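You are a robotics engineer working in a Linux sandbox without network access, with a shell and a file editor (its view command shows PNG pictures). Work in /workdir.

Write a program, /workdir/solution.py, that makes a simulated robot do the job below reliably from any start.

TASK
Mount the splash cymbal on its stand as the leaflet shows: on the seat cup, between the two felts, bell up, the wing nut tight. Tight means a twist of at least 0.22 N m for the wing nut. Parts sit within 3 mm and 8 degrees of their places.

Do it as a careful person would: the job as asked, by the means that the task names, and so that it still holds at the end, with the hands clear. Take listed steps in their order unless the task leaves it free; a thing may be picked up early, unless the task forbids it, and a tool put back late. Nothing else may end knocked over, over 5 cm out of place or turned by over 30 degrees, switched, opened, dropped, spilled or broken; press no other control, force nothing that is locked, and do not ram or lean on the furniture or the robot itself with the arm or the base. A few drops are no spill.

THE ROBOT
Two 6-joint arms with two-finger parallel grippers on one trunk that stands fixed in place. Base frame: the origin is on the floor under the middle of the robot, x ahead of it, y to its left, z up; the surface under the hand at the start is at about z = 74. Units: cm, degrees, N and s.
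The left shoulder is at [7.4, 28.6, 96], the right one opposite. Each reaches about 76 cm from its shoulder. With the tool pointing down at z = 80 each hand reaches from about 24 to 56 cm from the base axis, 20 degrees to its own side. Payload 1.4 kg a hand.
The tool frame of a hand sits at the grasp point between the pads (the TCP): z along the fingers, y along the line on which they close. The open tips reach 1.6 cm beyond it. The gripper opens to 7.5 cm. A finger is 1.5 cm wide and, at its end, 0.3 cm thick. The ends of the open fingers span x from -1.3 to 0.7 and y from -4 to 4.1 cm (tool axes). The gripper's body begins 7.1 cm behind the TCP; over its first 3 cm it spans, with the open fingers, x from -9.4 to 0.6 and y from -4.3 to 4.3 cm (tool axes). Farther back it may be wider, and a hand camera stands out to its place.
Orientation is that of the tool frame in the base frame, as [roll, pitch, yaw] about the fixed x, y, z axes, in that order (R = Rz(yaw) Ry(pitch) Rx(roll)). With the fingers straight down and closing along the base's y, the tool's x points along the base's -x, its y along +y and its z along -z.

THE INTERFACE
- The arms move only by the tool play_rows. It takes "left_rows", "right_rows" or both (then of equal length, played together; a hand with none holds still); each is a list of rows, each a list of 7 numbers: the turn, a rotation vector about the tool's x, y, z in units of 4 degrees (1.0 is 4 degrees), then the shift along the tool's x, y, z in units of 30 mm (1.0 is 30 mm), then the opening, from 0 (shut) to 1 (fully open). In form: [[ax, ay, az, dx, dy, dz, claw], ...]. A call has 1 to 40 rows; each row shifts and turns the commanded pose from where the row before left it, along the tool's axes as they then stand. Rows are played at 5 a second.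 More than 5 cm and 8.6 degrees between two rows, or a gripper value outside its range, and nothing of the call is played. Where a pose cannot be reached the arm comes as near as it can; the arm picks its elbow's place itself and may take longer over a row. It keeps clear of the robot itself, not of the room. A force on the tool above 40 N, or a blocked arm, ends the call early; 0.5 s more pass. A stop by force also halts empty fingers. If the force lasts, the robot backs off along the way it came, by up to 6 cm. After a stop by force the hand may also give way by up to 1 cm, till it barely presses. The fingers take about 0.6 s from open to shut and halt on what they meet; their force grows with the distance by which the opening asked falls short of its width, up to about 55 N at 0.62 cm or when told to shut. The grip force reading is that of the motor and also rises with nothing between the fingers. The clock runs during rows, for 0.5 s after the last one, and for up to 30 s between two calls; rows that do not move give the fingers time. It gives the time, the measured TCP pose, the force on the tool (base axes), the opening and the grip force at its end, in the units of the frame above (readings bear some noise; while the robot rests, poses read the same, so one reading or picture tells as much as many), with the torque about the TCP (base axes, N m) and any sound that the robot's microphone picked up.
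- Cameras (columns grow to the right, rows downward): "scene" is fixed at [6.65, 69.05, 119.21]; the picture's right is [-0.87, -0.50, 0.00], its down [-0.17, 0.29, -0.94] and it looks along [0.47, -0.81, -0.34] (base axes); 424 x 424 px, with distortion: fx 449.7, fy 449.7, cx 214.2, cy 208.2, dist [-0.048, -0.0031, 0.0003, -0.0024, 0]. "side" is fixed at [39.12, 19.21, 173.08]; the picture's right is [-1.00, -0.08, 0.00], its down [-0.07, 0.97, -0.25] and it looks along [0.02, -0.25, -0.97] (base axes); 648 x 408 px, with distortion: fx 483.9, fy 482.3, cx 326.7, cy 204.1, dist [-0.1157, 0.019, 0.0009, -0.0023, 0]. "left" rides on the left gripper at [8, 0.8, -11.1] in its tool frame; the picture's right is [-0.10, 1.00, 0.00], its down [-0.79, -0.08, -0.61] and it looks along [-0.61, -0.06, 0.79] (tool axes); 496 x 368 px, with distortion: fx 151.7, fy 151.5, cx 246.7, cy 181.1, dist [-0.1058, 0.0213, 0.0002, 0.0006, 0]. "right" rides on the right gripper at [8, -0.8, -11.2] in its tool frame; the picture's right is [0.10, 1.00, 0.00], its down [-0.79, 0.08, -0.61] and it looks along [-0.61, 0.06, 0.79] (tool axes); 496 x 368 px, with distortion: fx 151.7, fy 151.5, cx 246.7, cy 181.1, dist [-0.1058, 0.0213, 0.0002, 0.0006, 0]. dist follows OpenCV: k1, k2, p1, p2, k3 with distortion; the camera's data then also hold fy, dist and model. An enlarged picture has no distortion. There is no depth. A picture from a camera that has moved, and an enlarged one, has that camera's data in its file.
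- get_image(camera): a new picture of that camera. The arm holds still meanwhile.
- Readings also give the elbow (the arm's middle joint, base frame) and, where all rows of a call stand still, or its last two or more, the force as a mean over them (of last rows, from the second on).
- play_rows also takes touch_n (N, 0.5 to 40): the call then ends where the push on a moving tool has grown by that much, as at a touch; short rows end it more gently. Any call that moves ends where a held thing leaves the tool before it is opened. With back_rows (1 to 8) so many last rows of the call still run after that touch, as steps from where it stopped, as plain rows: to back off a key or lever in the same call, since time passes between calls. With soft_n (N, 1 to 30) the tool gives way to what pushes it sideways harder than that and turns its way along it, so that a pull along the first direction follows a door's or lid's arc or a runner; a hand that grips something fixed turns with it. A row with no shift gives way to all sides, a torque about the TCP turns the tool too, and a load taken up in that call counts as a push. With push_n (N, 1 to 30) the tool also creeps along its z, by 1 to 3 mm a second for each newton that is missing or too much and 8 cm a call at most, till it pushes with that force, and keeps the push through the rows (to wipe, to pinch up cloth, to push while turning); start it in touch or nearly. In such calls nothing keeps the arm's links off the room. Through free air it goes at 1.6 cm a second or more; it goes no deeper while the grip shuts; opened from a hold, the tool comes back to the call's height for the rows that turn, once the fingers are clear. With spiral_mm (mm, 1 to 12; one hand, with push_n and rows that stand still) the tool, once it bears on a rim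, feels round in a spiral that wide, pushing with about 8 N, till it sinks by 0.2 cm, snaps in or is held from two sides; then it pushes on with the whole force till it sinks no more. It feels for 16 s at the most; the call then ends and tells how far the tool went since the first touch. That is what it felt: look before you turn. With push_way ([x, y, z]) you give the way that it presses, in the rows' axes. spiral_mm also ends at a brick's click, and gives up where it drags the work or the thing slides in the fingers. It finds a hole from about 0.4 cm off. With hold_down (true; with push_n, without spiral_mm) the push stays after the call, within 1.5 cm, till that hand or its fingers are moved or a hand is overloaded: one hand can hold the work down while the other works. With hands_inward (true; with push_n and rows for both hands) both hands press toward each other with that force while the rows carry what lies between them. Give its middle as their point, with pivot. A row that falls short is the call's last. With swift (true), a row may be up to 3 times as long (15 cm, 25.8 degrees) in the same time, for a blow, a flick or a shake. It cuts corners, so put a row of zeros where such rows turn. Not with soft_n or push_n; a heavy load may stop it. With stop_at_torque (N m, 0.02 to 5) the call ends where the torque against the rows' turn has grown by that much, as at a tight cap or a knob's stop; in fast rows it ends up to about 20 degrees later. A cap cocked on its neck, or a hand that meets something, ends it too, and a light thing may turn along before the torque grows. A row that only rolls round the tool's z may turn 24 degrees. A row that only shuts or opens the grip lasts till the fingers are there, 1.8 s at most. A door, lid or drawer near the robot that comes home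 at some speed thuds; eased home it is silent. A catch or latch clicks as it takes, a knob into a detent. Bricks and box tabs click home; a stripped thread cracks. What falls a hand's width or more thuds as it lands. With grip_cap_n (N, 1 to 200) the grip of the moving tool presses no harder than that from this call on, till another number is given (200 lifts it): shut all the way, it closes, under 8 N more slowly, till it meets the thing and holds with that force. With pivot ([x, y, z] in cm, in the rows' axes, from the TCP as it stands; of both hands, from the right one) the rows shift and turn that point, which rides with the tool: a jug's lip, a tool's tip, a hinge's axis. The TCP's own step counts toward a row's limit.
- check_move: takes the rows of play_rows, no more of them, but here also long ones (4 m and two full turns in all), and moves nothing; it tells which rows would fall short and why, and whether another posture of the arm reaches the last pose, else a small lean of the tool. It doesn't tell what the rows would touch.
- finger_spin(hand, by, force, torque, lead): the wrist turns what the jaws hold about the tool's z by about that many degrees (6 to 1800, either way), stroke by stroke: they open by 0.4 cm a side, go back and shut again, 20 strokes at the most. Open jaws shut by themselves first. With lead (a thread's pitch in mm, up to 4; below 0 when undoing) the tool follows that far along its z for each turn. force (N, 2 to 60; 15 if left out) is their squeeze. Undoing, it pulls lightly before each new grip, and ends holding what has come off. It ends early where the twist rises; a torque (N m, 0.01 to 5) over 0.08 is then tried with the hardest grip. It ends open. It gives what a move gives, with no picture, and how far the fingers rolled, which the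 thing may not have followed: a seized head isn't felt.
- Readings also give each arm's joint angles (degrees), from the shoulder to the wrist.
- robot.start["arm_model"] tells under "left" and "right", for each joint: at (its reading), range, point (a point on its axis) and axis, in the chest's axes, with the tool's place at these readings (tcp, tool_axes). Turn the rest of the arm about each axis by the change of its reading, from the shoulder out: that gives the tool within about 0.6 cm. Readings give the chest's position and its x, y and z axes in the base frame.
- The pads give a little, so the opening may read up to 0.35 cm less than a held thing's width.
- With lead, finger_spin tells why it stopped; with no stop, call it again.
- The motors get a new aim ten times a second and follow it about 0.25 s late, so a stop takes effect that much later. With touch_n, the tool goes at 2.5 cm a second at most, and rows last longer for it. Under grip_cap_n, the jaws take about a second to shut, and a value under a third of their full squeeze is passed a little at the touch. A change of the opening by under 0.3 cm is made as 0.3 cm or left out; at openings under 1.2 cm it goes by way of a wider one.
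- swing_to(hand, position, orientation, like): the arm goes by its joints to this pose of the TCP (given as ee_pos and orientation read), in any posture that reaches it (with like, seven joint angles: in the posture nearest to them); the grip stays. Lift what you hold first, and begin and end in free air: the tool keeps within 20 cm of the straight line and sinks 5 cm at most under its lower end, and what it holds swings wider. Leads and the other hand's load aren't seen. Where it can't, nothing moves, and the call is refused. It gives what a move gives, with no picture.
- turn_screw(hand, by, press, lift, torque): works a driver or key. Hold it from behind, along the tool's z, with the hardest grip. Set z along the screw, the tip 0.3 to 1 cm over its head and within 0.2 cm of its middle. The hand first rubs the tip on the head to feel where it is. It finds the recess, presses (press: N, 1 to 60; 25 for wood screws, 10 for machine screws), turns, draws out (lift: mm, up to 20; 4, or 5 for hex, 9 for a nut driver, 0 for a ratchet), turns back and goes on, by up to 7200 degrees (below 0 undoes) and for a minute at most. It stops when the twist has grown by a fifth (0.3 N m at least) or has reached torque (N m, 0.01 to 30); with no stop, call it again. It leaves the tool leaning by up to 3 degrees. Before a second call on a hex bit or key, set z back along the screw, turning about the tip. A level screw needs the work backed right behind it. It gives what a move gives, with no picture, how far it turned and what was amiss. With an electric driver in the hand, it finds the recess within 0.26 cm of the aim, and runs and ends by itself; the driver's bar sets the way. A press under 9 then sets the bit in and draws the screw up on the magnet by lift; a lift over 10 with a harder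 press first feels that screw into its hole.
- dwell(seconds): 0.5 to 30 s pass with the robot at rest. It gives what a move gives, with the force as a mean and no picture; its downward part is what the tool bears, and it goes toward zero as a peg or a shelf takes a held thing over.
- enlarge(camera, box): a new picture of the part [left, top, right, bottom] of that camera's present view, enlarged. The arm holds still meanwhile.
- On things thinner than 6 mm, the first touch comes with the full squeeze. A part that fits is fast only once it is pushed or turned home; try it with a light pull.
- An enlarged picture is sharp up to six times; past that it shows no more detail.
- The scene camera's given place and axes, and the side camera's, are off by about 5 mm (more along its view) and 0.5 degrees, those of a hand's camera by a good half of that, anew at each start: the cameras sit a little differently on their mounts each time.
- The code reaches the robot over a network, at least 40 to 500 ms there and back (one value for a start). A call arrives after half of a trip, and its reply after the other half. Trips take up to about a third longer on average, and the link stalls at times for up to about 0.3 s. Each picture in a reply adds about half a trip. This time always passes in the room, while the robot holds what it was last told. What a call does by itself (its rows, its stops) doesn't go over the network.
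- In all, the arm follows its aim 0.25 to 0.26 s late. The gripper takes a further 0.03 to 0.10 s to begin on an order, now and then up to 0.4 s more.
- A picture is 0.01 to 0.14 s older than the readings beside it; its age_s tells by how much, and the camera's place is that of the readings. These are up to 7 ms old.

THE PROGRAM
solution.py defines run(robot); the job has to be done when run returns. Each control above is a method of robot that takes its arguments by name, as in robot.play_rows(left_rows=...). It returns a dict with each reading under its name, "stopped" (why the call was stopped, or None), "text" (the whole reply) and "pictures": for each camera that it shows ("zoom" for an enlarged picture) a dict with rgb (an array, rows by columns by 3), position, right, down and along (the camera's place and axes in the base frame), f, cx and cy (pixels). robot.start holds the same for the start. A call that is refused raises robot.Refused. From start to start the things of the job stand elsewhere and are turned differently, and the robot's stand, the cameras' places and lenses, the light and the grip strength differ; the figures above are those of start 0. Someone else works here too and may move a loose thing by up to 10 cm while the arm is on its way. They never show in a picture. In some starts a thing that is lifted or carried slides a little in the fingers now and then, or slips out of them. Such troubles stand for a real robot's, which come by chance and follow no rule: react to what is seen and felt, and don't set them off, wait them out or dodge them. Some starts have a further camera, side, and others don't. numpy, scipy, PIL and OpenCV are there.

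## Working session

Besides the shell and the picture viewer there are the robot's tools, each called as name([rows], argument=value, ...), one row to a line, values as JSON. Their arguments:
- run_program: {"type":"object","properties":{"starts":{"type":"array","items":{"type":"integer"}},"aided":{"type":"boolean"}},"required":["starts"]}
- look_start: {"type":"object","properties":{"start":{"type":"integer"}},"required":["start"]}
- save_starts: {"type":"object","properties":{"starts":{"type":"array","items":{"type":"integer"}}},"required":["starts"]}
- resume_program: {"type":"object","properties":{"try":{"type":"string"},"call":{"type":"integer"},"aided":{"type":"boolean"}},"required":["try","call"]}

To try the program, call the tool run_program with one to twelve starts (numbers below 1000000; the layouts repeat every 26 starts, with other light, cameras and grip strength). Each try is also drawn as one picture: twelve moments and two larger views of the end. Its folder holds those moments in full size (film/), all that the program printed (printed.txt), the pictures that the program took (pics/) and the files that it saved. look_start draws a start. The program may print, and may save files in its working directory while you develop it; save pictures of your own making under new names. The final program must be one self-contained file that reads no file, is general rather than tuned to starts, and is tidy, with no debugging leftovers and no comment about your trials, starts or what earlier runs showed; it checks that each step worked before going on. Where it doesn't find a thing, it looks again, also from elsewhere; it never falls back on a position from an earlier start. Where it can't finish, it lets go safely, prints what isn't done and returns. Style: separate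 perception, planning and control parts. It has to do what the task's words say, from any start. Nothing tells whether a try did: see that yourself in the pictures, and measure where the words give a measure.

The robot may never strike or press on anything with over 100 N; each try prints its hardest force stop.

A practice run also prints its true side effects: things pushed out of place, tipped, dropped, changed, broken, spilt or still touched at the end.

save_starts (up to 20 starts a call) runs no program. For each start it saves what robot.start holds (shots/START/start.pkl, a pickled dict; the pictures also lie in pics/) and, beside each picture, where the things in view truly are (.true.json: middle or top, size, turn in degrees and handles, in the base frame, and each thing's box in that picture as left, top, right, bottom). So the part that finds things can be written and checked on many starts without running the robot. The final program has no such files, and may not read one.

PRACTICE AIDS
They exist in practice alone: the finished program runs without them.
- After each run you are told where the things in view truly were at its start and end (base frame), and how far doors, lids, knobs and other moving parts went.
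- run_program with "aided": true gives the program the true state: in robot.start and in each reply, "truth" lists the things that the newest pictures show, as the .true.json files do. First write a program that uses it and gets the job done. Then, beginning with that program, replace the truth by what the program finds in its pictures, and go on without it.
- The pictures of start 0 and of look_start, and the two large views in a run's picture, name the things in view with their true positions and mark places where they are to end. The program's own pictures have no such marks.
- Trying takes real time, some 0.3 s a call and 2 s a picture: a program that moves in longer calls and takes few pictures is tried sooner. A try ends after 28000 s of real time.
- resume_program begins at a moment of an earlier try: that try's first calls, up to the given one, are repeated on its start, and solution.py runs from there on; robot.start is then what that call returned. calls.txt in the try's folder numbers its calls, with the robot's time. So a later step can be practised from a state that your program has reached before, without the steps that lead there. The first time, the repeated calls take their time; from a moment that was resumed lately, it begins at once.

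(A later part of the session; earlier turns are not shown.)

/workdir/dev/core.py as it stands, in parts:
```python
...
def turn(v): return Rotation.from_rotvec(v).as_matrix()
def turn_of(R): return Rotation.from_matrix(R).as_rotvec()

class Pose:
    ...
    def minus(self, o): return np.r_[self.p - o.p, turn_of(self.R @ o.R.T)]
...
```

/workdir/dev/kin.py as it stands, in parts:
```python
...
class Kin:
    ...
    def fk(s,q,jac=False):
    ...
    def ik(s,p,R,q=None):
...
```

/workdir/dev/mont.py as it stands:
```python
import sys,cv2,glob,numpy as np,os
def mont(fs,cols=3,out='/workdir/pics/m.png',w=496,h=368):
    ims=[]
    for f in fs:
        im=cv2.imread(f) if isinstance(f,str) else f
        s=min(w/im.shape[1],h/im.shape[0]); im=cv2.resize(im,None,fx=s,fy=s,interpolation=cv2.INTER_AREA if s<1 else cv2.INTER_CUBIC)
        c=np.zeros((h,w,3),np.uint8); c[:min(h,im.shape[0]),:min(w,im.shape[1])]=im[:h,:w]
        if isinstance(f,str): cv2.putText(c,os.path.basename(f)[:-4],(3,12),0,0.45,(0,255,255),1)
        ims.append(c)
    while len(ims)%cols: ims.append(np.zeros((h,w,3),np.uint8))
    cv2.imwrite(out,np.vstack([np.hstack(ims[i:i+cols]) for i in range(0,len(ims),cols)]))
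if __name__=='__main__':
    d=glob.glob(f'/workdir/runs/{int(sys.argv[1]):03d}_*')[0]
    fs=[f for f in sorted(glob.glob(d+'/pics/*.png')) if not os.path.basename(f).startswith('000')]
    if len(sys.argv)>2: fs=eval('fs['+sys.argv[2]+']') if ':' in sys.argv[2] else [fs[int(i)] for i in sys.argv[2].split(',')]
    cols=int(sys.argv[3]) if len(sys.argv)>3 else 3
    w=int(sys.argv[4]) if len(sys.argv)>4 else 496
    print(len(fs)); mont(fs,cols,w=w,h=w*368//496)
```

```bash
cd /workdir/dev; cat > err.py <<'E'
from dims import *
R=pickle.load(open('/tmp/ba2.2.pkl','rb'))
for s in range(8):
    print('start',s)
    for cam,tag,rp,tp,q in sorted(R[s][2],key=lambda e:e[0]):
        d=rp.inv()@tp
        w=tp.minus(rp)
        print(f'  {cam[0]} {tag:6s} tool dp',d.p,'dr',np.degrees(turn_of(d.R)),' world dp',w[:3],'dr',np.degrees(w[3:]),np.round(np.array(q)[[0,1,3,4,5,6]]))
E
python3 err.py; cp /tmp/ba2.2.pkl /workdir/dev/ba22.pkl
```

```text
start 0
  l survey tool dp [ 0.73 -0.36 -0.35] dr [ 0.65 -0.37 -2.42]  world dp [-0.85 -0.22  0.12] dr [-1.39 -0.12  2.12] [ 27.  -7. 108.  62.  95.  17.]
  l obs    tool dp [ 0.47 -0.16 -0.19] dr [ 0.7   0.28 -2.35]  world dp [-0.52 -0.07 -0.07] dr [-1.68  0.59  1.71] [ 30.   2. 103.  47. 100.  18.]
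  l cym    tool dp [ 0.31 -0.22 -0.26] dr [ 0.85 -0.34 -2.23]  world dp [-0.45 -0.07  0.07] dr [-1.86  0.3   1.51] [ 17.   2. 129.  18.  89.  -2.]
  l cym    tool dp [ 0.32 -0.65 -0.67] dr [ 1.37  0.5  -2.01]  world dp [-0.52  0.25  0.8 ] dr [-2.23  1.11  0.05] [-20.  43. 101.   5.  19.  32.]
  r survey tool dp [0.02 0.55 0.04] dr [ 0.97 -2.04 -0.6 ]  world dp [-0.1   0.54 -0.04] dr [-0.76 -2.2   0.27] [ 27.  -7. 108.  62.  95.  17.]
  r rod    tool dp [-0.18  0.26  0.02] dr [ 0.93 -1.42 -1.16]  world dp [-0.01  0.3   0.09] dr [-0.39 -1.97  0.43] [35. 22. 88. 36. 91.  1.]
  r rod    tool dp [-0.27  0.46  0.09] dr [ 0.69 -1.22 -0.71]  world dp [0.22 0.47 0.11] dr [-0.87 -1.3   0.08] [ 39.  22.  88.  35. 111.  28.]
  r nut    tool dp [-0.36  0.35  0.02] dr [ 1.14 -0.77 -1.05]  world dp [0.17 0.43 0.19] dr [-1.19 -1.24  0.2 ] [  9.   8. 140.  -3.  84.  -9.]
  r felt   tool dp [-0.28  0.27  0.02] dr [ 1.09 -0.93 -0.83]  world dp [0.16 0.32 0.15] dr [-1.07 -1.26  0.05] [ 19.  28. 111.   5.  92.   3.]
start 1
  l survey tool dp [ 0.23 -0.01 -0.41] dr [-1.08 -0.64  1.47]  world dp [-0.34  0.06  0.32] dr [ 1.34 -0.89 -1.08] [ 28.  -7. 108.  62.  95.  17.]
  l obs    tool dp [ 0.04  0.03 -0.19] dr [-0.7  -0.07  1.71]  world dp [-0.12  0.06  0.15] dr [ 1.42 -0.33 -1.15] [26. 12. 92. 48. 98. 15.]
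  l cym    tool dp [-0.11  0.12 -0.15] dr [-0.64  0.18  1.55]  world dp [0.06 0.1  0.19] dr [ 1.32 -0.27 -1.01] [ 15.  12. 118.  20.  88.  -4.]
  l cym    tool dp [-0.03  0.21  0.33] dr [-0.38 -0.17  0.99]  world dp [ 0.16 -0.21 -0.29] dr [ 0.83 -0.67 -0.11] [-18.  51.  86.   7.  20.  38.]
  r survey tool dp [ 0.22  0.87 -0.4 ] dr [-0.25 -4.84  1.92]  world dp [-0.48  0.8   0.32] dr [ 1.66 -4.61 -1.78] [ 27.  -7. 108.  62.  95.  16.]
  r rod    tool dp [-0.28  0.74 -0.44] dr [ 0.95 -4.27  1.52]  world dp [-0.4   0.63  0.51] dr [ 2.26 -3.62 -1.78] [31. 32. 72. 41. 90.  0.]
  r rod    tool dp [-0.05  0.78 -0.77] dr [-1.01 -3.9   2.85]  world dp [-0.49  0.76  0.62] dr [ 2.76 -3.79 -1.54] [ 36.  32.  74.  40. 111.  27.]
  r nut    tool dp [-0.29  0.27 -0.67] dr [ 1.39 -4.17  0.93]  world dp [-0.23  0.21  0.71] dr [ 0.84 -4.14 -1.53] [  7.  16. 128.   1.  83. -10.]
  r felt   tool dp [-0.23  0.33 -0.71] dr [ 0.69 -4.27  1.47]  world dp [-0.3   0.26  0.71] dr [ 1.42 -4.02 -1.62] [14. 36. 98. 10. 89. -1.]
start 2
  l survey tool dp [0.27 1.1  0.14] dr [-2.42  2.99 -0.11]  world dp [-0.02  1.12 -0.22] dr [2.77 2.54 0.81] [ 28.  -7. 108.  62.  95.  17.]
  l obs    tool dp [0.35 0.83 0.44] dr [-1.65  3.87  0.02]  world dp [ 0.06  0.84 -0.55] dr [2.09 3.57 0.79] [20.  8. 97. 46. 95.  8.]
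  l cym    tool dp [0.38 0.45 0.43] dr [-0.12  4.11 -0.93]  world dp [ 0.05  0.46 -0.56] dr [1.04 3.99 0.88] [  6.  10. 120.  20.  84. -12.]
  l cym    tool dp [-0.59  0.54  1.04] dr [-1.21  0.47 -4.79]  world dp [ 0.94 -0.44 -0.8 ] dr [-1.31  4.71  0.87] [-23.  57.  71.  30.  17.  22.]
  r survey tool dp [ 0.27 -0.93  0.18] dr [ 0.21  5.39 -0.05]  world dp [-0.05 -0.96 -0.26] dr [-1.13  5.27  0.  ] [ 27.  -7. 108.  62.  95.  17.]
  r rod    tool dp [ 1.06 -2.    0.6 ] dr [-0.87  5.72  0.5 ]  world dp [ 0.72 -1.94 -1.09] dr [-2.47  5.25  0.08] [36. 39. 60. 45. 90.  0.]
  r rod    tool dp [ 0.3  -2.07  1.34] dr [ 1.46  5.61 -1.63]  world dp [ 0.84 -1.99 -1.22] dr [-2.77  5.33  0.32] [ 40.  40.  62.  44. 111.  27.]
  r nut    tool dp [ 0.7  -0.71  0.83] dr [-1.49  5.59  0.62]  world dp [ 0.16 -0.71 -1.08] dr [-0.42  5.79  0.34] [ 16.  18. 126.  -0.  88.  -3.]
  r felt   tool dp [ 0.63 -1.48  0.89] dr [-0.42  5.94 -0.02]  world dp [ 0.41 -1.42 -1.09] dr [-1.26  5.81  0.27] [24. 42. 88. 15. 95.  7.]
start 3
  l survey tool dp [ 0.47  0.27 -0.12] dr [-0.88  0.44  3.13]  world dp [-0.44  0.35 -0.03] dr [ 1.8   0.11 -2.74] [ 27.  -7. 108.  62.  95.  17.]
  l obs    tool dp [0.36 0.23 0.05] dr [-0.45  1.02  3.21]  world dp [-0.24  0.27 -0.22] dr [ 2.11  0.64 -2.58] [ 22.  -3. 108.  46.  96.  11.]
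  l cym    tool dp [0.14 0.15 0.12] dr [-0.03  1.09  2.86]  world dp [-0.01  0.16 -0.17] dr [ 1.75  0.55 -2.44] [  8.  -0. 131.  19.  84. -10.]
  l cym    tool dp [0.12 0.21 0.55] dr [0.12 0.27 1.6 ]  world dp [ 0.14 -0.47 -0.35] dr [ 0.63 -1.33 -0.69] [-26.  49.  86.  32.  16.  14.]
  r survey tool dp [ 0.68 -0.12  0.03] dr [-0.73  2.    4.99]  world dp [-0.61 -0.22 -0.24] dr [ 1.81  2.36 -4.54] [ 27.  -7. 108.  62.  95.  16.]
  r rod    tool dp [ 1.3  -0.67  0.27] dr [-1.2   2.33  4.7 ]  world dp [-0.3  -1.1  -0.96] dr [ 1.39  4.1  -3.19] [39. 29. 77. 40. 90.  0.]
  r rod    tool dp [ 0.97 -0.85  0.78] dr [-0.01  2.64  3.62]  world dp [-0.1  -0.88 -1.22] dr [ 1.85  2.99 -2.77] [ 44.  29.  78.  38. 111.  28.]
  r nut    tool dp [ 0.8  -0.26  0.2 ] dr [-1.47  1.93  4.59]  world dp [-0.41 -0.42 -0.63] dr [ 2.99  3.11 -2.9 ] [ 18.  10. 138.  -3.  89.  -1.]
  r felt   tool dp [ 0.85 -0.73  0.35] dr [-1.    2.25  4.47]  world dp [-0.27 -0.83 -0.78] dr [ 2.69  3.08 -3.06] [ 26.  32. 106.   8.  96.   8.]
start 4
  l survey tool dp [0.35 0.68 0.25] dr [0.42 3.45 1.13]  world dp [-0.14  0.72 -0.35] dr [ 0.53  3.41 -1.22] [ 27.  -7. 108.  62.  95.  17.]
  l obs    tool dp [0.31 0.27 0.59] dr [1.39 3.6  1.03]  world dp [ 0.08  0.26 -0.67] dr [-0.06  3.67 -1.58] [ 13.  -6. 110.  46.  92.   3.]
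  l cym    tool dp [ 0.19 -0.17  0.55] dr [2.68 2.7  0.18]  world dp [ 0.04 -0.2  -0.57] dr [-1.19  3.31 -1.48] [ -3.  -0. 131.  21.  79. -20.]
  l cym    tool dp [-1.01 -0.69  0.52] dr [ 1.81  0.42 -2.13]  world dp [ 1.2  -0.11  0.55] dr [-2.64  1.    0.13] [-31.  60.  63.  62.  16.  -8.]
  r survey tool dp [ 0.5   1.17 -1.14] dr [-1.07 -6.   -0.4 ]  world dp [-1.    1.    0.95] dr [ 1.91 -5.77  0.64] [ 27.  -7. 108.  62.  94.  16.]
  r rod    tool dp [-0.29  1.44 -0.78] dr [ 0.66 -5.28 -1.21]  world dp [-1.12  0.92  0.8 ] dr [ 2.68 -4.7   0.64] [43. 38. 63. 45. 90.  0.]
  r rod    tool dp [ 0.33  1.48 -1.38] dr [-1.82 -4.71  0.45]  world dp [-1.46  1.15  0.85] dr [ 2.76 -4.18  0.79] [ 48.  37.  65.  42. 111.  27.]
  r nut    tool dp [-0.2   0.86 -1.46] dr [-0.28 -5.76 -0.87]  world dp [-0.94  0.59  1.31] dr [ 1.68 -5.52  0.89] [ 27.  13. 133.  -1.  94.   6.]
  r felt   tool dp [ 0.05  0.79 -1.4 ] dr [-0.76 -5.51 -0.34]  world dp [-1.02  0.53  1.12] dr [ 1.87 -5.2   0.7 ] [31. 36. 97. 12. 99. 13.]
start 5
  l survey tool dp [0.53 0.39 0.07] dr [ 0.07  0.88 -2.12]  world dp [-0.41  0.47 -0.22] dr [-0.53  0.99  2.  ] [ 27.  -7. 108.  62.  95.  17.]
  l obs    tool dp [0.48 0.23 0.19] dr [ 0.24  1.22 -2.22]  world dp [-0.28  0.28 -0.39] dr [-1.08  1.41  1.83] [ 16. -16. 118.  48.  93.   5.]
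  l cym    tool dp [0.36 0.02 0.18] dr [ 0.64  0.72 -2.48]  world dp [-0.2   0.1  -0.33] dr [-1.45  1.26  1.84] [ -3. -12. 141.  23.  79. -20.]
  l cym    tool dp [-0.22 -0.26  0.1 ] dr [ 0.86 -0.14 -2.71]  world dp [ 0.27 -0.04  0.22] dr [-2.02  1.81  0.86] [-35.  54.  76.  67.  17. -19.]
  r survey tool dp [0.09 0.07 0.24] dr [-1.03  1.93 -1.2 ]  world dp [-0.03  0.07 -0.26] dr [0.28 2.   1.47] [ 27.  -7. 108.  62.  95.  17.]
  r rod    tool dp [ 0.59 -0.52  0.51] dr [-1.1   2.39 -1.16]  world dp [ 0.24 -0.51 -0.75] dr [-1.55  1.84  1.58] [47. 28. 78. 40. 90.  0.]
  r rod    tool dp [ 0.44 -0.7   0.83] dr [-0.54  2.57 -1.9 ]  world dp [ 0.45 -0.57 -0.92] dr [-1.76  2.02  1.82] [ 51.  29.  79.  38. 105.  20.]
  r nut    tool dp [ 0.17 -0.19  0.47] dr [-1.38  1.9  -1.26]  world dp [ 0.19 -0.12 -0.48] dr [-0.46  1.92  1.79] [ 27.   8. 138.   2.  90.  -0.]
  r felt   tool dp [ 0.25 -0.63  0.55] dr [-1.08  2.24 -1.29]  world dp [ 0.34 -0.55 -0.59] dr [-0.71  2.14  1.66] [ 33.  31. 106.  10.  96.   8.]
start 6
  l survey tool dp [ 0.07 -0.14 -0.19] dr [-0.2   0.8   1.61]  world dp [-0.15 -0.11  0.16] dr [ 0.8   0.66 -1.49] [ 27.  -7. 108.  62.  94.  16.]
  l obs    tool dp [ 0.02 -0.29 -0.  ] dr [-0.    1.37  1.52]  world dp [-0.07 -0.29 -0.01] dr [ 0.97  1.23 -1.32] [ 16. -16. 119.  48.  93.   5.]
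  l cym    tool dp [-0.16 -0.44 -0.09] dr [0.45 0.83 1.23]  world dp [-0.06 -0.44  0.15] dr [ 0.49  0.72 -1.28] [ -4. -12. 141.  22.  79. -21.]
  l cym    tool dp [-0.44 -0.47  0.09] dr [ 0.4  -0.02  1.02]  world dp [0.48 0.02 0.43] dr [ 0.14 -1.06 -0.27] [-35.  54.  77.  67.  17. -20.]
  r survey tool dp [ 0.54 -0.47  0.38] dr [1.33 3.03 0.93]  world dp [-0.32 -0.53 -0.53] dr [-1.48  2.83 -1.29] [ 27.  -7. 108.  62.  95.  17.]
  r rod    tool dp [ 1.25 -1.01  0.6 ] dr [0.36 3.77 0.88]  world dp [ 0.26 -1.2  -1.2 ] dr [-2.59  2.74 -0.94] [47. 28. 78. 39. 91.  0.]
  r rod    tool dp [ 0.93 -1.2   0.97] dr [ 1.51  3.31 -0.17]  world dp [ 0.4  -1.15 -1.32] dr [-2.61  2.4  -0.82] [ 51.  29.  78.  39. 105.  20.]
  r nut    tool dp [ 0.81 -0.39  0.76] dr [0.07 3.7  1.  ]  world dp [-0.05 -0.47 -1.07] dr [-1.29  3.49 -0.91] [ 26.   8. 136.   2.  90.  -2.]
  r felt   tool dp [ 0.78 -0.79  0.78] dr [0.71 3.74 0.67]  world dp [ 0.12 -0.82 -1.08] dr [-1.7   3.33 -0.98] [ 33.  31. 105.  10.  96.   8.]
start 7
  l survey tool dp [ 0.53 -0.04 -0.33] dr [-1.42 -1.98 -0.45]  world dp [-0.6   0.07  0.16] dr [ 0.86 -2.16  0.86] [ 28.  -7. 108.  62.  95.  17.]
  l obs    tool dp [ 0.27  0.01 -0.42] dr [-1.44 -0.97 -0.37]  world dp [-0.43  0.09  0.23] dr [ 0.87 -1.14  1.05] [ 13.  -6. 110.  46.  92.   3.]
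  l cym    tool dp [ 0.27  0.07 -0.38] dr [-1.75 -0.25 -0.24]  world dp [-0.38  0.21  0.19] dr [ 1.23 -0.71  1.09] [ -3.  -0. 131.  21.  79. -20.]
  l cym    tool dp [0.77 0.53 0.3 ] dr [-1.68  0.55  0.44]  world dp [-0.59 -0.5  -0.6 ] dr [ 1.6   0.6  -0.62] [-31.  61.  62.  62.  16.  -6.]
  r survey tool dp [-0.   -0.14  0.6 ] dr [ 1.23  0.41 -1.65]  world dp [ 0.21 -0.1  -0.58] dr [-1.72  0.11  1.2 ] [ 27.  -7. 109.  62.  95.  17.]
  r rod    tool dp [ 0.21 -0.59  0.99] dr [ 1.31  1.65 -1.77]  world dp [ 0.69 -0.17 -0.93] dr [-2.66 -0.19  0.7 ] [43. 38. 63. 45. 91.  1.]
  r rod    tool dp [ 0.06 -0.63  1.14] dr [ 1.69  0.89 -2.5 ]  world dp [ 0.82 -0.45 -0.91] dr [-3.03  0.17  0.83] [ 48.  38.  64.  43. 111.  27.]
  r nut    tool dp [-0.11 -0.39  0.77] dr [ 0.99  1.22 -1.89]  world dp [ 0.64 -0.19 -0.56] dr [-2.2   0.51  0.96] [ 27.  13. 133.  -1.  94.   6.]
  r felt   tool dp [-0.09 -0.64  0.91] dr [ 1.2   1.22 -1.94]  world dp [ 0.75 -0.46 -0.69] dr [-2.35  0.62  0.89] [31. 36. 98. 12. 99. 13.]
```

```bash
cd /workdir/dev; cat > err2.py <<'E'
from dims import *
from kin import Kin,J
from scipy.optimize import least_squares
R=pickle.load(open('ba22.pkl','rb'))
allres=[]
for s in range(12):
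  st=pickle.load(open(f'../shots/{s}/start.pkl','rb'))
  for h in ('left','right'):
    K=Kin(st,h); E=[e for e in R[s][2] if e[0]==h]
    Q=[K.ik(e[2].p,e[2].R,np.radians(e[4])[J])[0] for e in E]
    cam=Pose([8,0,-11.1])
    def f(x,raw=False):
        out=[]
        for q,e in zip(Q,E):
            P=Pose(*K.fk(q+np.radians(x[:6])))@cam@Pose(x[6:9],turn(np.radians(x[9:12])))
            d=P.minus(e[3]@cam); out.append(np.r_[d[:3],np.degrees(d[3:])])
        if raw: return np.array(out)
        return np.r_[(np.array(out)/[.1,.1,.1,.25,.25,.25]).ravel(),x[:6]/3,x[6:9]/.25,x[9:]/.3]
    r=least_squares(f,np.zeros(12)); res=f(r.x,True); allres+=[(h,e[1],x) for e,x in zip(E,res)]
    print(s,h[0],'q',r.x[:6],'cam',r.x[6:9],r.x[9:],'rms',np.sqrt((res**2).mean(0)),'qread-qik',np.abs(np.degrees(Q)-np.array([e[4] for e in E])[:,J]).max().round(2))
for h in('left','right'):
  a=np.array([x for hh,t,x in allres if hh==h]).reshape(12,-1,6)
  print(h);print(a.mean(0));print(a.std(0))
E
python3 err2.py
```

```text
0 l q [-0.56 -0.53  0.3  -0.03 -1.32  1.89] cam [ 0.39 -0.08 -0.12] [-0.18 -0.02  0.01] rms [0.18 0.11 0.05 0.3  0.28 0.18] qread-qik 0.26
0 r q [ 0.08 -0.54  0.04 -0.54  1.15 -0.66] cam [0.27 0.63 0.25] [ 0.02 -0.12 -0.2 ] rms [0.12 0.12 0.13 0.13 0.35 0.19] qread-qik 0.13
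1 l q [ 0.48  0.47 -1.05  0.73  1.05 -1.09] cam [ 0.29  0.01 -0.1 ] [ 0.11 -0.11  0.01] rms [0.16 0.08 0.06 0.21 0.22 0.12] qread-qik 0.15
1 r q [ 0.51 -1.5   1.62 -3.87  0.94  1.94] cam [ 1.07  0.21 -0.3 ] [ 0.15 -0.53 -0.05] rms [0.13 0.21 0.13 0.12 0.22 0.1 ] qread-qik 0.17
2 l q [ 0.1   1.07 -2.3   5.39  1.5   0.5 ] cam [-0.66  0.33  0.9 ] [ 0.38 -0.21 -0.11] rms [0.11 0.06 0.05 0.2  0.2  0.1 ] qread-qik 0.17
2 r q [-2.31  1.68 -2.54  5.91 -1.85 -1.64] cam [-0.85  0.08  0.59] [-0.26  0.46 -0.04] rms [0.09 0.2  0.12 0.15 0.31 0.14] qread-qik 0.16
3 l q [ 0.45  0.52 -1.07  1.7   0.53 -2.61] cam [0.2  0.07 0.25] [ 0.12 -0.23  0.01] rms [0.11 0.03 0.05 0.29 0.25 0.1 ] qread-qik 0.13
3 r q [-1.63  0.94 -0.92  2.14 -1.98  3.19] cam [ 0.38 -0.15  0.14] [-0.22 -0.15  0.08] rms [0.12 0.08 0.12 0.13 0.24 0.2 ] qread-qik 0.19
4 l q [-0.53 -0.01 -0.78  4.17 -1.53 -1.45] cam [-1.02  0.31  0.95] [ 0.17  0.09 -0.08] rms [0.21 0.1  0.11 0.1  0.18 0.1 ] qread-qik 0.12
4 r q [ 1.17 -1.5   1.97 -4.87  0.78 -0.06] cam [ 1.35  0.25 -0.9 ] [ 0.16 -0.98 -0.08] rms [0.23 0.31 0.24 0.33 0.31 0.18] qread-qik 0.14
5 l q [-0.31 -0.47  0.32  0.99 -0.61  1.8 ] cam [-0.16  0.32  0.29] [-0.03  0.1  -0.12] rms [0.14 0.05 0.04 0.1  0.18 0.09] qread-qik 0.13
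5 r q [-1.34  1.03 -1.16  2.   -1.8  -2.28] cam [-0.13  0.2   0.29] [-0.16  0.12 -0.09] rms [0.09 0.1  0.1  0.18 0.23 0.1 ] qread-qik 0.16
6 l q [ 0.01  0.17 -0.5   1.2  -0.34 -1.43] cam [-0.3  -0.31  0.07] [-0.17  0.08  0.11] rms [0.1  0.06 0.05 0.09 0.3  0.12] qread-qik 0.11
6 r q [-1.36  1.32 -1.73  3.85 -0.19 -0.13] cam [-0.01  0.22  0.57] [-0.16  0.11 -0.07] rms [0.07 0.16 0.12 0.11 0.26 0.13] qread-qik 0.14
7 l q [ 1.07 -0.28  0.53 -1.35  2.03  1.15] cam [ 0.6   0.12 -0.47] [ 0.03 -0.06 -0.05] rms [0.15 0.05 0.13 0.08 0.32 0.16] qread-qik 0.08
7 r q [-0.59  0.69 -0.83  1.26  0.79 -2.13] cam [-0.16  0.36  0.65] [-0.01  0.14 -0.13] rms [0.13 0.1  0.13 0.24 0.29 0.13] qread-qik 0.08
8 l q [ 0.24  0.33 -0.72  0.86  0.59 -1.83] cam [ 0.54  0.01 -0.13] [ 0.2  -0.61  0.02] rms [0.15 0.08 0.11 0.16 0.25 0.27] qread-qik 0.18
8 r q [-1.1   0.21 -0.44  1.08 -0.56 -4.32] cam [-0.32  0.37  0.86] [-0.01  0.22 -0.16] rms [0.15 0.1  0.1  0.13 0.33 0.16] qread-qik 0.11
9 l q [ 1.03 -0.4   0.7  -2.68  1.61 -1.07] cam [ 0.92 -0.12 -0.88] [ 0.14 -0.25  0.05] rms [0.23 0.1  0.15 0.16 0.32 0.17] qread-qik 0.11
9 r q [-0.27 -0.25  0.46 -0.24  0.2   3.17] cam [ 0.29 -0.05 -0.35] [-0.1  -0.06  0.05] rms [0.03 0.05 0.09 0.18 0.16 0.1 ] qread-qik 0.33
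10 l q [ 0.17 -0.06 -0.59  1.31  0.39  2.3 ] cam [0.11 0.28 0.01] [ 0.11 -0.05 -0.11] rms [0.08 0.04 0.03 0.07 0.19 0.07] qread-qik 0.34
10 r q [ 0.11 -0.36 -0.15  0.56  0.91 -1.12] cam [0.37 0.44 0.03] [ 0.05 -0.04 -0.15] rms [0.13 0.12 0.09 0.15 0.29 0.13] qread-qik 0.13
11 l q [ 0.59 -0.17  0.19 -0.74  1.48 -0.13] cam [ 0.25  0.22 -0.04] [ 0.1  -0.08 -0.07] rms [0.11 0.06 0.05 0.15 0.16 0.09] qread-qik 0.13
11 r q [-0.53 -0.26  0.    1.72 -0.46 -1.22] cam [-0.02 -0.27 -0.07] [-0.2   0.2   0.07] rms [0.05 0.08 0.1  0.12 0.28 0.03] qread-qik 0.09
left
[[ 0.2   0.04  0.03 -0.1   0.32 -0.1 ]
 [-0.07 -0.01 -0.   -0.1  -0.21  0.01]
 [-0.02  0.   -0.05 -0.02 -0.06 -0.01]
 [-0.07 -0.02  0.06  0.24  0.16 -0.06]]
[[0.11 0.07 0.06 0.1  0.08 0.07]
 [0.05 0.04 0.08 0.07 0.09 0.1 ]
 [0.07 0.08 0.07 0.08 0.06 0.1 ]
 [0.15 0.08 0.07 0.16 0.21 0.21]]
right
[[ 0.15 -0.14  0.04 -0.07  0.5   0.14]
 [-0.03 -0.    0.06  0.22 -0.08  0.06]
 [ 0.02  0.06  0.12  0.08 -0.13 -0.12]
 [-0.06 -0.06 -0.11 -0.06 -0.02 -0.11]
 [-0.05  0.08 -0.09 -0.05 -0.14 -0.01]]
[[0.16 0.1  0.13 0.22 0.08 0.16]
 [0.12 0.2  0.1  0.14 0.16 0.13]
 [0.04 0.09 0.04 0.12 0.09 0.06]
 [0.05 0.06 0.1  0.07 0.17 0.05]
 [0.05 0.16 0.07 0.04 0.12 0.05]]
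```

```bash
cd /workdir/dev; cat > err2.py <<'E'
from dims import *
from kin import Kin,J
from scipy.optimize import least_squares
R=pickle.load(open('ba22.pkl','rb'))
data=[]
cam=Pose([8,0,-11.1])
for s in range(12):
  st=pickle.load(open(f'../shots/{s}/start.pkl','rb'))
  for h in ('left','right'):
    K=Kin(st,h); E=[e for e in R[s][2] if e[0]==h]
    rows=[];Y=[];G=[]
    for e in E:
        q=K.ik(e[2].p,e[2].R,np.radians(e[4])[J])[0]
        p,Rm,Jm=K.fk(q,True); c=(e[2]@cam).p
        Jc=Jm.copy(); Jc[:3]+=np.cross(Jm[3:].T,c-p).T
        d=(e[3]@cam).minus(e[2]@cam)
        sc=np.array([1,1,1,57.3,57.3,57.3])
        M=np.zeros((6,6)); M[:3,:3]=Rm; M[3:,3:]=Rm; M[:3,3:]=np.cross(Rm.T,c-p).T
        A=np.c_[Jc/57.3,M/sc]*sc[:,None]
        # gravity moment about each joint for a mass near the wrist and the tcp
        w=p-15*Rm[:,2]; g=-(Jm[2]+np.cross(Jm[3:].T,w-p)[:,2])/30
        rows.append(A);Y.append(d*sc);G.append((Jc/57.3*sc[:,None])*g)
    data.append((s,h,np.vstack(rows),np.concatenate(Y),np.vstack(G),[e[1] for e in E]))
def fit(sq,sm,sr,sg,sgs,show=False):
    ll=0; H=np.eye(6)/sg**2; b=np.zeros(6); Cs=[]
    for s,h,A,y,G,_ in data:
        n=len(y)//6
        C=A@np.diag(np.r_[np.broadcast_to(sq,6),[sm]*3,[sr]*3]**2)@A.T+sgs**2*G@G.T+np.diag(np.tile([NP]*3+[NR]*3,n)**2); Ci=np.linalg.inv(C); Cs.append(Ci)
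        H+=G.T@Ci@G; b+=G.T@Ci@y; ll+=y@Ci@y+np.linalg.slogdet(C)[1]
    g=np.linalg.solve(H,b); ll+=-b@g+np.linalg.slogdet(H*sg**2)[1]
    if show:
        print('g',g); RS={}
        for (s,h,A,y,G,_),Ci in zip(data,Cs):
            x=np.r_[np.broadcast_to(sq,6),[sm]*3,[sr]*3]**2*(A.T@Ci@(y-G@g)); r=(y-G@g-A@x-sgs**2*G@G.T@Ci@(y-G@g)).reshape(-1,6); RS.setdefault(h,[]).append(r)
            print(s,h[0],x[:6],x[6:9],x[9:],np.sqrt((r**2).mean(0)))
        for h in RS: print(np.mean(RS[h],0));print(np.std(RS[h],0))
    return ll
from scipy.optimize import minimize
def f(x,show=False):
    global NP,NR
    x=np.exp(x); NP,NR=x[-2:]; return fit(x[:6],x[6],x[7],x[8],x[9],show)
r=minimize(f,np.log([1,1,1,1,1,1,.5,1,.5,.2,.1,.2]),method='L-BFGS-B'); print(np.exp(r.x),r.fun); f(r.x,True)
E
python3 err2.py
```

```text
[0.56 0.76 0.69 2.56 1.07 1.94 0.59 0.24 1.58 0.   0.17 0.16] -778.5436775620763
g [ 0.    0.47 -0.15  3.24 -0.55 -0.53]
0 l [-0.43 -0.72  0.03  0.05 -1.14  1.9 ] [ 0.52 -0.05 -0.14] [-0.11  0.09 -0.03] [0.18 0.14 0.09 0.29 0.17 0.15]
0 r [ 0.1  -0.93 -0.11 -0.38  1.16 -0.82] [0.27 0.65 0.27] [ 0.02 -0.22 -0.02] [0.12 0.12 0.12 0.12 0.21 0.2 ]
1 l [ 0.31 -0.25 -0.61  0.61  0.95 -1.28] [ 0.2  -0.1  -0.06] [ 0.06 -0.05  0.02] [0.18 0.06 0.07 0.23 0.12 0.13]
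1 r [ 0.3  -1.65  0.66 -3.57  0.87  1.72] [ 1.35  0.36 -0.31] [ 0.09 -0.33  0.02] [0.09 0.23 0.1  0.11 0.05 0.11]
2 l [ 0.05 -0.14 -0.91  4.98  1.16  0.47] [-1.09  0.35  0.91] [ 0.08 -0.31 -0.01] [0.1  0.11 0.04 0.16 0.11 0.07]
2 r [-1.4   0.49 -1.13  5.47 -1.65 -0.73] [-1.28 -0.45  0.79] [-0.2   0.21 -0.01] [0.12 0.32 0.11 0.14 0.08 0.12]
3 l [ 0.22 -0.16 -0.64  1.76  0.35 -2.78] [ 0.03 -0.03  0.3 ] [ 0.04 -0.24  0.04] [0.14 0.03 0.05 0.27 0.16 0.06]
3 r [-1.04  0.16 -0.45  1.98 -1.66  3.78] [ 0.16 -0.45  0.18] [-0.18 -0.14  0.07] [0.11 0.16 0.09 0.11 0.06 0.2 ]
4 l [-0.3  -0.75 -0.19  4.16 -1.53 -1.12] [-1.19  0.36  0.99] [ 0.13 -0.03  0.01] [0.14 0.17 0.19 0.09 0.06 0.06]
4 r [ 0.64 -1.61  0.92 -5.05  0.74 -0.61] [ 1.87  0.51 -1.06] [ 0.07 -0.33 -0.02] [0.18 0.4  0.16 0.15 0.08 0.2 ]
5 l [-0.3  -0.75  0.04  1.52 -0.46  1.95] [-0.07  0.31  0.41] [ 0.08  0.02 -0.03] [0.09 0.09 0.07 0.15 0.12 0.08]
5 r [-0.79  0.14 -0.48  1.77 -1.57 -1.82] [-0.33 -0.06  0.4 ] [-0.17  0.09 -0.03] [0.1  0.16 0.08 0.12 0.03 0.1 ]
6 l [-0.16 -0.37 -0.33  1.53 -0.25 -1.61] [-0.35 -0.43  0.18] [-0.05  0.04  0.03] [0.09 0.05 0.03 0.08 0.17 0.05]
6 r [-0.69  0.3  -0.79  3.69  0.06  0.41] [-0.36 -0.11  0.7 ] [-0.13 -0.06  0.01] [0.09 0.24 0.1  0.11 0.12 0.13]
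7 l [ 0.7  -0.49 -0.05 -0.76  1.92  0.96] [ 0.79 -0.06 -0.3 ] [ 0.04 -0.03 -0.01] [0.15 0.07 0.13 0.11 0.15 0.06]
7 r [-0.38 -0.17 -0.41  1.39  0.91 -2.03] [-0.31  0.3   0.82] [-0.06 -0.01 -0.04] [0.15 0.1  0.09 0.15 0.09 0.12]
8 l [-0.12 -0.16 -0.63  1.11  0.4  -2.12] [ 0.42 -0.17 -0.11] [ 0.15 -0.65  0.04] [0.16 0.11 0.13 0.15 0.14 0.16]
8 r [-0.58 -0.47 -0.17  1.22 -0.31 -3.96] [-0.45  0.14  1.01] [-0.04  0.07 -0.06] [0.19 0.15 0.07 0.11 0.11 0.16]
9 l [ 0.47 -0.47 -0.11 -2.1   1.33 -1.54] [ 1.19 -0.38 -0.73] [ 0.06 -0.2   0.03] [0.21 0.11 0.22 0.17 0.18 0.07]
9 r [-0.19 -0.74  0.3  -0.4   0.27  3.22] [ 0.39 -0.08 -0.35] [-0.07  0.15  0.05] [0.05 0.06 0.06 0.12 0.09 0.1 ]
10 l [ 0.07 -0.56 -0.41  1.26  0.31  2.26] [0.11 0.24 0.03] [ 0.03  0.01 -0.04] [0.09 0.03 0.03 0.08 0.09 0.07]
10 r [ 0.13 -0.78 -0.2   0.58  0.94 -1.23] [0.4  0.45 0.03] [ 0.03 -0.06 -0.03] [0.14 0.11 0.08 0.11 0.09 0.13]
11 l [ 0.22 -0.46 -0.23 -0.51  1.33 -0.4 ] [0.47 0.06 0.04] [0.07 0.02 0.01] [0.09 0.09 0.09 0.08 0.06 0.09]
11 r [-0.29 -0.69  0.07  1.57 -0.46 -0.91] [-0.02 -0.43 -0.09] [-0.11  0.19 -0.01] [0.07 0.09 0.09 0.08 0.06 0.02]
[[-0.2  -0.02 -0.02  0.19 -0.18  0.09]
 [ 0.08 -0.    0.    0.04  0.1  -0.03]
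 [ 0.06 -0.    0.05 -0.03 -0.02 -0.01]
 [ 0.05  0.   -0.03 -0.22 -0.11 -0.03]]
[[0.1  0.06 0.08 0.1  0.07 0.07]
 [0.03 0.03 0.1  0.06 0.06 0.08]
 [0.06 0.12 0.11 0.05 0.05 0.06]
 [0.1  0.14 0.13 0.13 0.06 0.1 ]]
[[-0.17  0.18 -0.04 -0.09 -0.06 -0.15]
 [ 0.04 -0.05 -0.03 -0.12 -0.04 -0.05]
 [ 0.05 -0.05 -0.07  0.02 -0.    0.1 ]
 [ 0.02  0.06  0.06  0.05  0.03  0.12]
 [ 0.07 -0.11  0.1   0.1   0.02  0.01]]
[[0.11 0.11 0.07 0.11 0.11 0.16]
 [0.11 0.32 0.08 0.13 0.1  0.12]
 [0.05 0.11 0.06 0.09 0.08 0.05]
 [0.06 0.06 0.12 0.04 0.1  0.06]
 [0.08 0.14 0.03 0.05 0.08 0.05]]
```

```bash
cd /workdir/dev; cat > err3.py <<'E'
import os; os.environ['OMP_NUM_THREADS']='1'; os.environ['OPENBLAS_NUM_THREADS']='1'
from dims import *
from kin import Kin,J
R=pickle.load(open('ba22.pkl','rb'))
data=[]
cam=Pose([8,0,-11.1]); sc=np.array([1,1,1,57.3,57.3,57.3])
for s in range(12):
  st=pickle.load(open(f'../shots/{s}/start.pkl','rb'))
  for h in ('left','right'):
    K=Kin(st,h); E=[e for e in R[s][2] if e[0]==h]
    F={};Y=[];Q=[]
    for e in E:
        q=K.ik(e[2].p,e[2].R,np.radians(e[4])[J])[0]; Q.append(q)
        p,Rm,Jm=K.fk(q,True); c=(e[2]@cam).p
        d=e[3].minus(e[2])*sc
        A=Jm/57.3*sc[:,None]; Z=np.zeros((3,3)); I=np.eye(3)
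        w=p-15*Rm[:,2]; g=-(Jm[2]+np.cross(Jm[3:].T,w-p)[:,2])/30
        f={f'q{i}':A[:,i:i+1] for i in range(6)}
        f.update({f'r{i}':(A*[[0],[0],[0],[1],[1],[1]])[:,i:i+1] for i in range(6)})
        f.update({f'p{i}':(A*[[1],[1],[1],[0],[0],[0]])[:,i:i+1] for i in range(6)})
        f.update(wt=np.r_[I,Z],wr=np.r_[Z,I],tt=np.r_[Rm,Z],tr=np.r_[Z,Rm],cr=np.r_[np.cross(Rm.T,p-c).T/57.3,Rm],g=A*g,gain=A*(q-K.q0),q=A)
        for k in f: F.setdefault(k,[]).append(f[k])
        Y.append(d)
    Kk={k:np.vstack(v)@np.vstack(v).T for k,v in F.items() if k!='q'}
    n=len(Y); Aq=np.vstack(F['q']); Kk['nq']=(Aq@Aq.T)*np.kron(np.eye(n),np.ones((6,6)))
    Kk['np']=np.diag(np.tile([1,1,1,0,0,0.],n)); Kk['nr']=np.diag(np.tile([0,0,0,1,1,1.],n))
    data.append((s,h,Kk,np.concatenate(Y),np.vstack(F['g']),F))
keys=list(data[0][2])
def f(x,show=False):
    v=np.exp(2*x); ll=0; H=np.eye(6); b=np.zeros(6); Cs=[]
    for s,h,Kk,y,G,F in data:
        C=sum(a*Kk[k] for a,k in zip(v,keys))+1e-5*np.eye(len(y)); Ci=np.linalg.inv(C); Cs.append(Ci)
        H+=G.T@Ci@G; b+=G.T@Ci@y; ll+=y@Ci@y+np.linalg.slogdet(C)[1]
    g=np.linalg.solve(H,b); ll+=-b@g; gr=np.zeros(len(x))
    for (s,h,Kk,y,G,F),Ci in zip(data,Cs):
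        a=Ci@(y-G@g); W=Ci-np.outer(a,a); gr+=2*v*np.array([(W*Kk[k]).sum() for k in keys])
        if show: print(s,h[0],*[f'{k}{v[i]*np.vstack(F[k]).T@a}' for i,k in enumerate(keys) if k in F and v[i]>.02])
    if show: print('g',g)
    return ll,gr
from scipy.optimize import minimize
r=minimize(f,np.log(np.full(len(keys),.4)),jac=True,method='L-BFGS-B'); print({k:round(v,2) for k,v in zip(keys,np.exp(r.x))},r.fun); f(r.x,True)
E
python3 err3.py
```

```text
{'q0': np.float64(0.0), 'q1': np.float64(0.65), 'q2': np.float64(0.44), 'q3': np.float64(2.5), 'q4': np.float64(1.02), 'q5': np.float64(1.96), 'r0': np.float64(0.0), 'r1': np.float64(0.0), 'r2': np.float64(0.0), 'r3': np.float64(0.0), 'r4': np.float64(0.0), 'r5': np.float64(0.0), 'p0': np.float64(0.81), 'p1': np.float64(0.3), 'p2': np.float64(0.36), 'p3': np.float64(0.0), 'p4': np.float64(0.95), 'p5': np.float64(0.0), 'wt': np.float64(0.64), 'wr': np.float64(0.36), 'tt': np.float64(0.24), 'tr': np.float64(0.2), 'cr': np.float64(0.0), 'g': np.float64(0.0), 'gain': np.float64(0.0), 'nq': np.float64(0.0), 'np': np.float64(0.08), 'nr': np.float64(0.12)} -1046.284578217574
0 l q1[-0.6] q2[-0.33] q3[0.76] q4[-1.29] q5[2.23] p0[-0.77] p1[-0.11] p2[-0.19] p4[-0.63] wt[-0.32  0.12  0.  ] wr[ 0.15 -0.8   0.26] tt[ 0.24 -0.03  0.19] tr[-0.03  0.1  -0.02]
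0 r q1[-0.95] q2[-0.08] q3[-0.51] q4[1.2] q5[-0.71] p0[-0.54] p1[-0.22] p2[-0.08] p4[-1.09] wt[-0.27  0.44 -0.15] wr[ 0.03 -0.08  0.23] tt[0.17 0.3  0.23] tr[ 0.03 -0.18 -0.02]
1 l q1[-0.52] q2[-0.64] q3[1.29] q4[0.66] q5[-1.19] p0[0.07] p1[-0.08] p2[-0.39] p4[0.11] wt[-0.1  -0.25 -0.18] wr[ 0.14 -0.63 -0.25] tt[0.09 0.03 0.03] tr[ 0.07 -0.08  0.01]
1 r q1[-0.97] q2[-0.19] q3[-3.36] q4[0.71] q5[1.76] p0[-0.39] p1[-0.05] p2[0.1] p4[-0.7] wt[-1.54  0.26  0.02] wr[-0.04 -0.49  0.22] tt[ 0.28 -0.05  0.11] tr[ 0.04 -0.12  0.02]
2 l q1[-0.1] q2[-0.21] q3[4.38] q4[1.18] q5[0.43] p0[0.53] p1[-0.22] p2[-0.42] p4[0.11] wt[ 1.15  0.21 -0.1 ] wr[-0.1  -0.37 -0.02] tt[-0.19  0.18  0.2 ] tr[ 0.08 -0.27 -0.01]
2 r q1[-0.8] q2[-0.28] q3[5.95] q4[-1.07] q5[0.09] p0[-1.69] p1[-0.15] p2[-0.17] p4[-0.54] wt[ 1.83  0.36 -0.46] wr[ 0.32  0.08 -0.24] tt[-0.03  0.01 -0.01] tr[0.06 0.12 0.  ]
3 l q1[-0.16] q2[-0.36] q3[1.85] q4[0.33] q5[-2.81] p0[0.53] p1[-0.13] p2[-0.39] p4[-0.65] wt[ 0.22  0.13 -0.06] wr[-0.06 -0.68 -0.15] tt[0.11 0.14 0.18] tr[ 0.07 -0.13  0.02]
3 r q1[-0.04] q2[-0.28] q3[1.97] q4[-1.9] q5[4.65] p0[-1.43] p1[-0.08] p2[-0.3] p4[-1.06] wt[ 0.32 -0.51 -0.23] wr[-0.37 -0.39 -0.34] tt[ 0.26 -0.01 -0.  ] tr[-0.01 -0.08  0.05]
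4 l q1[-0.23] q2[0.09] q3[3.28] q4[-1.55] q5[-1.06] p0[0.39] p1[-0.03] p2[0.08] p4[-0.63] wt[1.35 0.8  0.12] wr[-0.01 -0.14  0.23] tt[-0.13 -0.08  0.2 ] tr[ 0.1  -0.03  0.02]
4 r q1[-0.28] q2[-0.42] q3[-5.1] q4[0.02] q5[-0.79] p0[-0.57] p1[0.14] p2[0.01] p4[-0.78] wt[-2.58  0.05  0.59] wr[-0.3  -0.71  0.07] tt[ 0.45 -0.04 -0.11] tr[-0.01 -0.09 -0.01]
5 l q1[-0.47] q2[-0.03] q3[1.37] q4[-0.43] q5[1.87] p0[0.17] p1[-0.07] p2[0.01] p4[-0.32] wt[0.32 0.48 0.  ] wr[-0.16 -0.33  0.34] tt[0.13 0.1  0.22] tr[-0.    0.11 -0.03]
5 r q1[-0.13] q2[-0.19] q3[1.75] q4[-1.55] q5[-1.17] p0[-1.18] p1[-0.14] p2[-0.29] p4[-1.01] wt[ 0.5  -0.07 -0.22] wr[-0.06 -0.29 -0.15] tt[-0.03  0.16  0.13] tr[-0.06  0.15 -0.02]
6 l q1[-0.25] q2[0.] q3[1.01] q4[-0.27] q5[-1.67] p0[-0.04] p1[-0.03] p2[0.04] p4[-1.25] wt[0.35 0.07 0.21] wr[ 0.   -0.19  0.24] tt[-0.1  -0.15 -0.02] tr[-0.04  0.1   0.03]
6 r q1[-0.55] q2[-0.29] q3[4.12] q4[0.26] q5[1.12] p0[-0.73] p1[-0.13] p2[-0.22] p4[-0.73] wt[ 1.06  0.17 -0.61] wr[ 0.04 -0.23  0.07] tt[0.1  0.08 0.08] tr[-0.04 -0.06  0.01]
7 l q1[-0.34] q2[-0.15] q3[-0.78] q4[2.01] q5[0.78] p0[0.97] p1[-0.07] p2[-0.1] p4[-0.66] wt[-0.8   0.22  0.2 ] wr[-0.14 -0.28 -0.53] tt[0.17 0.15 0.15] tr[ 0.08  0.06 -0.02]
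7 r q1[-0.24] q2[-0.2] q3[1.31] q4[0.69] q5[-1.57] p0[-0.86] p1[-0.22] p2[-0.39] p4[-0.51] wt[ 0.05  0.43 -0.38] wr[-0.18 -0.45 -0.06] tt[-0.16  0.02  0.47] tr[-0.01  0.06 -0.02]
8 l q1[0.01] q2[-0.2] q3[0.58] q4[0.41] q5[-2.25] p0[0.04] p1[-0.14] p2[-0.35] p4[-0.72] wt[-0.42  0.01  0.32] wr[-0.1  -0.3   0.24] tt[0.14 0.17 0.16] tr[ 0.16 -0.59  0.01]
8 r q1[-0.83] q2[-0.] q3[1.18] q4[-0.48] q5[-3.24] p0[-1.4] p1[-0.23] p2[-0.09] p4[-0.52] wt[ 0.23  0.68 -0.44] wr[-0.45 -0.17  0.02] tt[-0.16 -0.08  0.57] tr[ 0.03  0.09 -0.03]
9 l q1[-0.53] q2[-0.35] q3[-1.57] q4[1.19] q5[-1.64] p0[0.5] p1[-0.09] p2[-0.21] p4[-0.44] wt[-1.25 -0.06  0.11] wr[ 0.   -0.49 -0.28] tt[0.16 0.04 0.  ] tr[ 0.06 -0.13  0.02]
9 r q1[-0.68] q2[0.09] q3[-0.45] q4[0.36] q5[3.37] p0[-0.41] p1[-0.1] p2[0.12] p4[-0.22] wt[-0.34 -0.1   0.12] wr[ 0.07 -0.05 -0.01] tt[ 0.17  0.03 -0.14] tr[-0.04  0.23  0.03]
10 l q1[-0.62] q2[-0.38] q3[1.27] q4[0.3] q5[2.29] p0[-0.02] p1[-0.] p2[-0.07] p4[0.38] wt[-0.04 -0.07  0.11] wr[-0.04 -0.17 -0.09] tt[0.11 0.17 0.09] tr[ 0.04  0.   -0.03]
10 r q1[-0.66] q2[-0.18] q3[0.36] q4[0.67] q5[-0.95] p0[-0.66] p1[-0.18] p2[-0.19] p4[-1.07] wt[-0.37  0.46 -0.04] wr[-0.32 -0.34  0.21] tt[0.33 0.04 0.06] tr[-0.01  0.04 -0.01]
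11 l q1[-0.69] q2[-0.07] q3[-0.28] q4[1.02] q5[-0.43] p0[0.12] p1[-0.06] p2[0.07] p4[0.22] wt[-0.25 -0.26  0.14] wr[ 0.06 -0.33 -0.08] tt[0.09 0.23 0.21] tr[ 0.01 -0.07 -0.01]
11 r q1[-0.76] q2[0.23] q3[1.22] q4[-0.36] q5[-0.78] p0[-0.48] p1[-0.21] p2[0.07] p4[-0.59] wt[ 0.18 -0.16  0.17] wr[ 0.05  0.12 -0.07] tt[ 0.17 -0.26 -0.03] tr[-0.03  0.19  0.01]
g [0.   0.54 0.02 2.49 0.04 0.02]
```

```bash
cd /workdir/dev; cat > t.py <<'E'
from dims import *
ims=[]
for s in (0,3,5):
    log=pickle.load(open(f'../runs/006_start{s}/log.pkl','rb'))
    for e in log:
        if e['tag']=='fingers': ims.append(np.clip((e['pic']['rgb'][...,::-1]/255.)**.6*255,0,255).astype(np.uint8))
log=pickle.load(open(f'../runs/006_start0/log.pkl','rb'))
ims=ims[:4]+[np.clip((log[i]['pic']['rgb'][...,::-1]/255.)**.6*255,0,255).astype(np.uint8) for i in (0,len(log)-4)]
print([ (e['tag'],e['cam']) for e in log])
mont(ims,2,w=744,h=552)
E
python3 t.py
```

```text
[('survey', 'left'), ('fingers', 'left'), ('survey', 'right'), ('fingers', 'right'), ('rod', 'right'), ('rod', 'right'), ('rod', 'right'), ('rod', 'right'), ('rod', 'right'), ('rod', 'right'), ('nut', 'right'), ('nut', 'right'), ('nut', 'right'), ('nut', 'right'), ('felt', 'right'), ('felt', 'right'), ('felt', 'right'), ('obs', 'left'), ('obs', 'left'), ('obs', 'left'), ('obs', 'left'), ('cym', 'left'), ('cym', 'left'), ('cym', 'left'), ('cym', 'left'), ('cym', 'left'), ('cym', 'left'), ('', 'scene')]
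```

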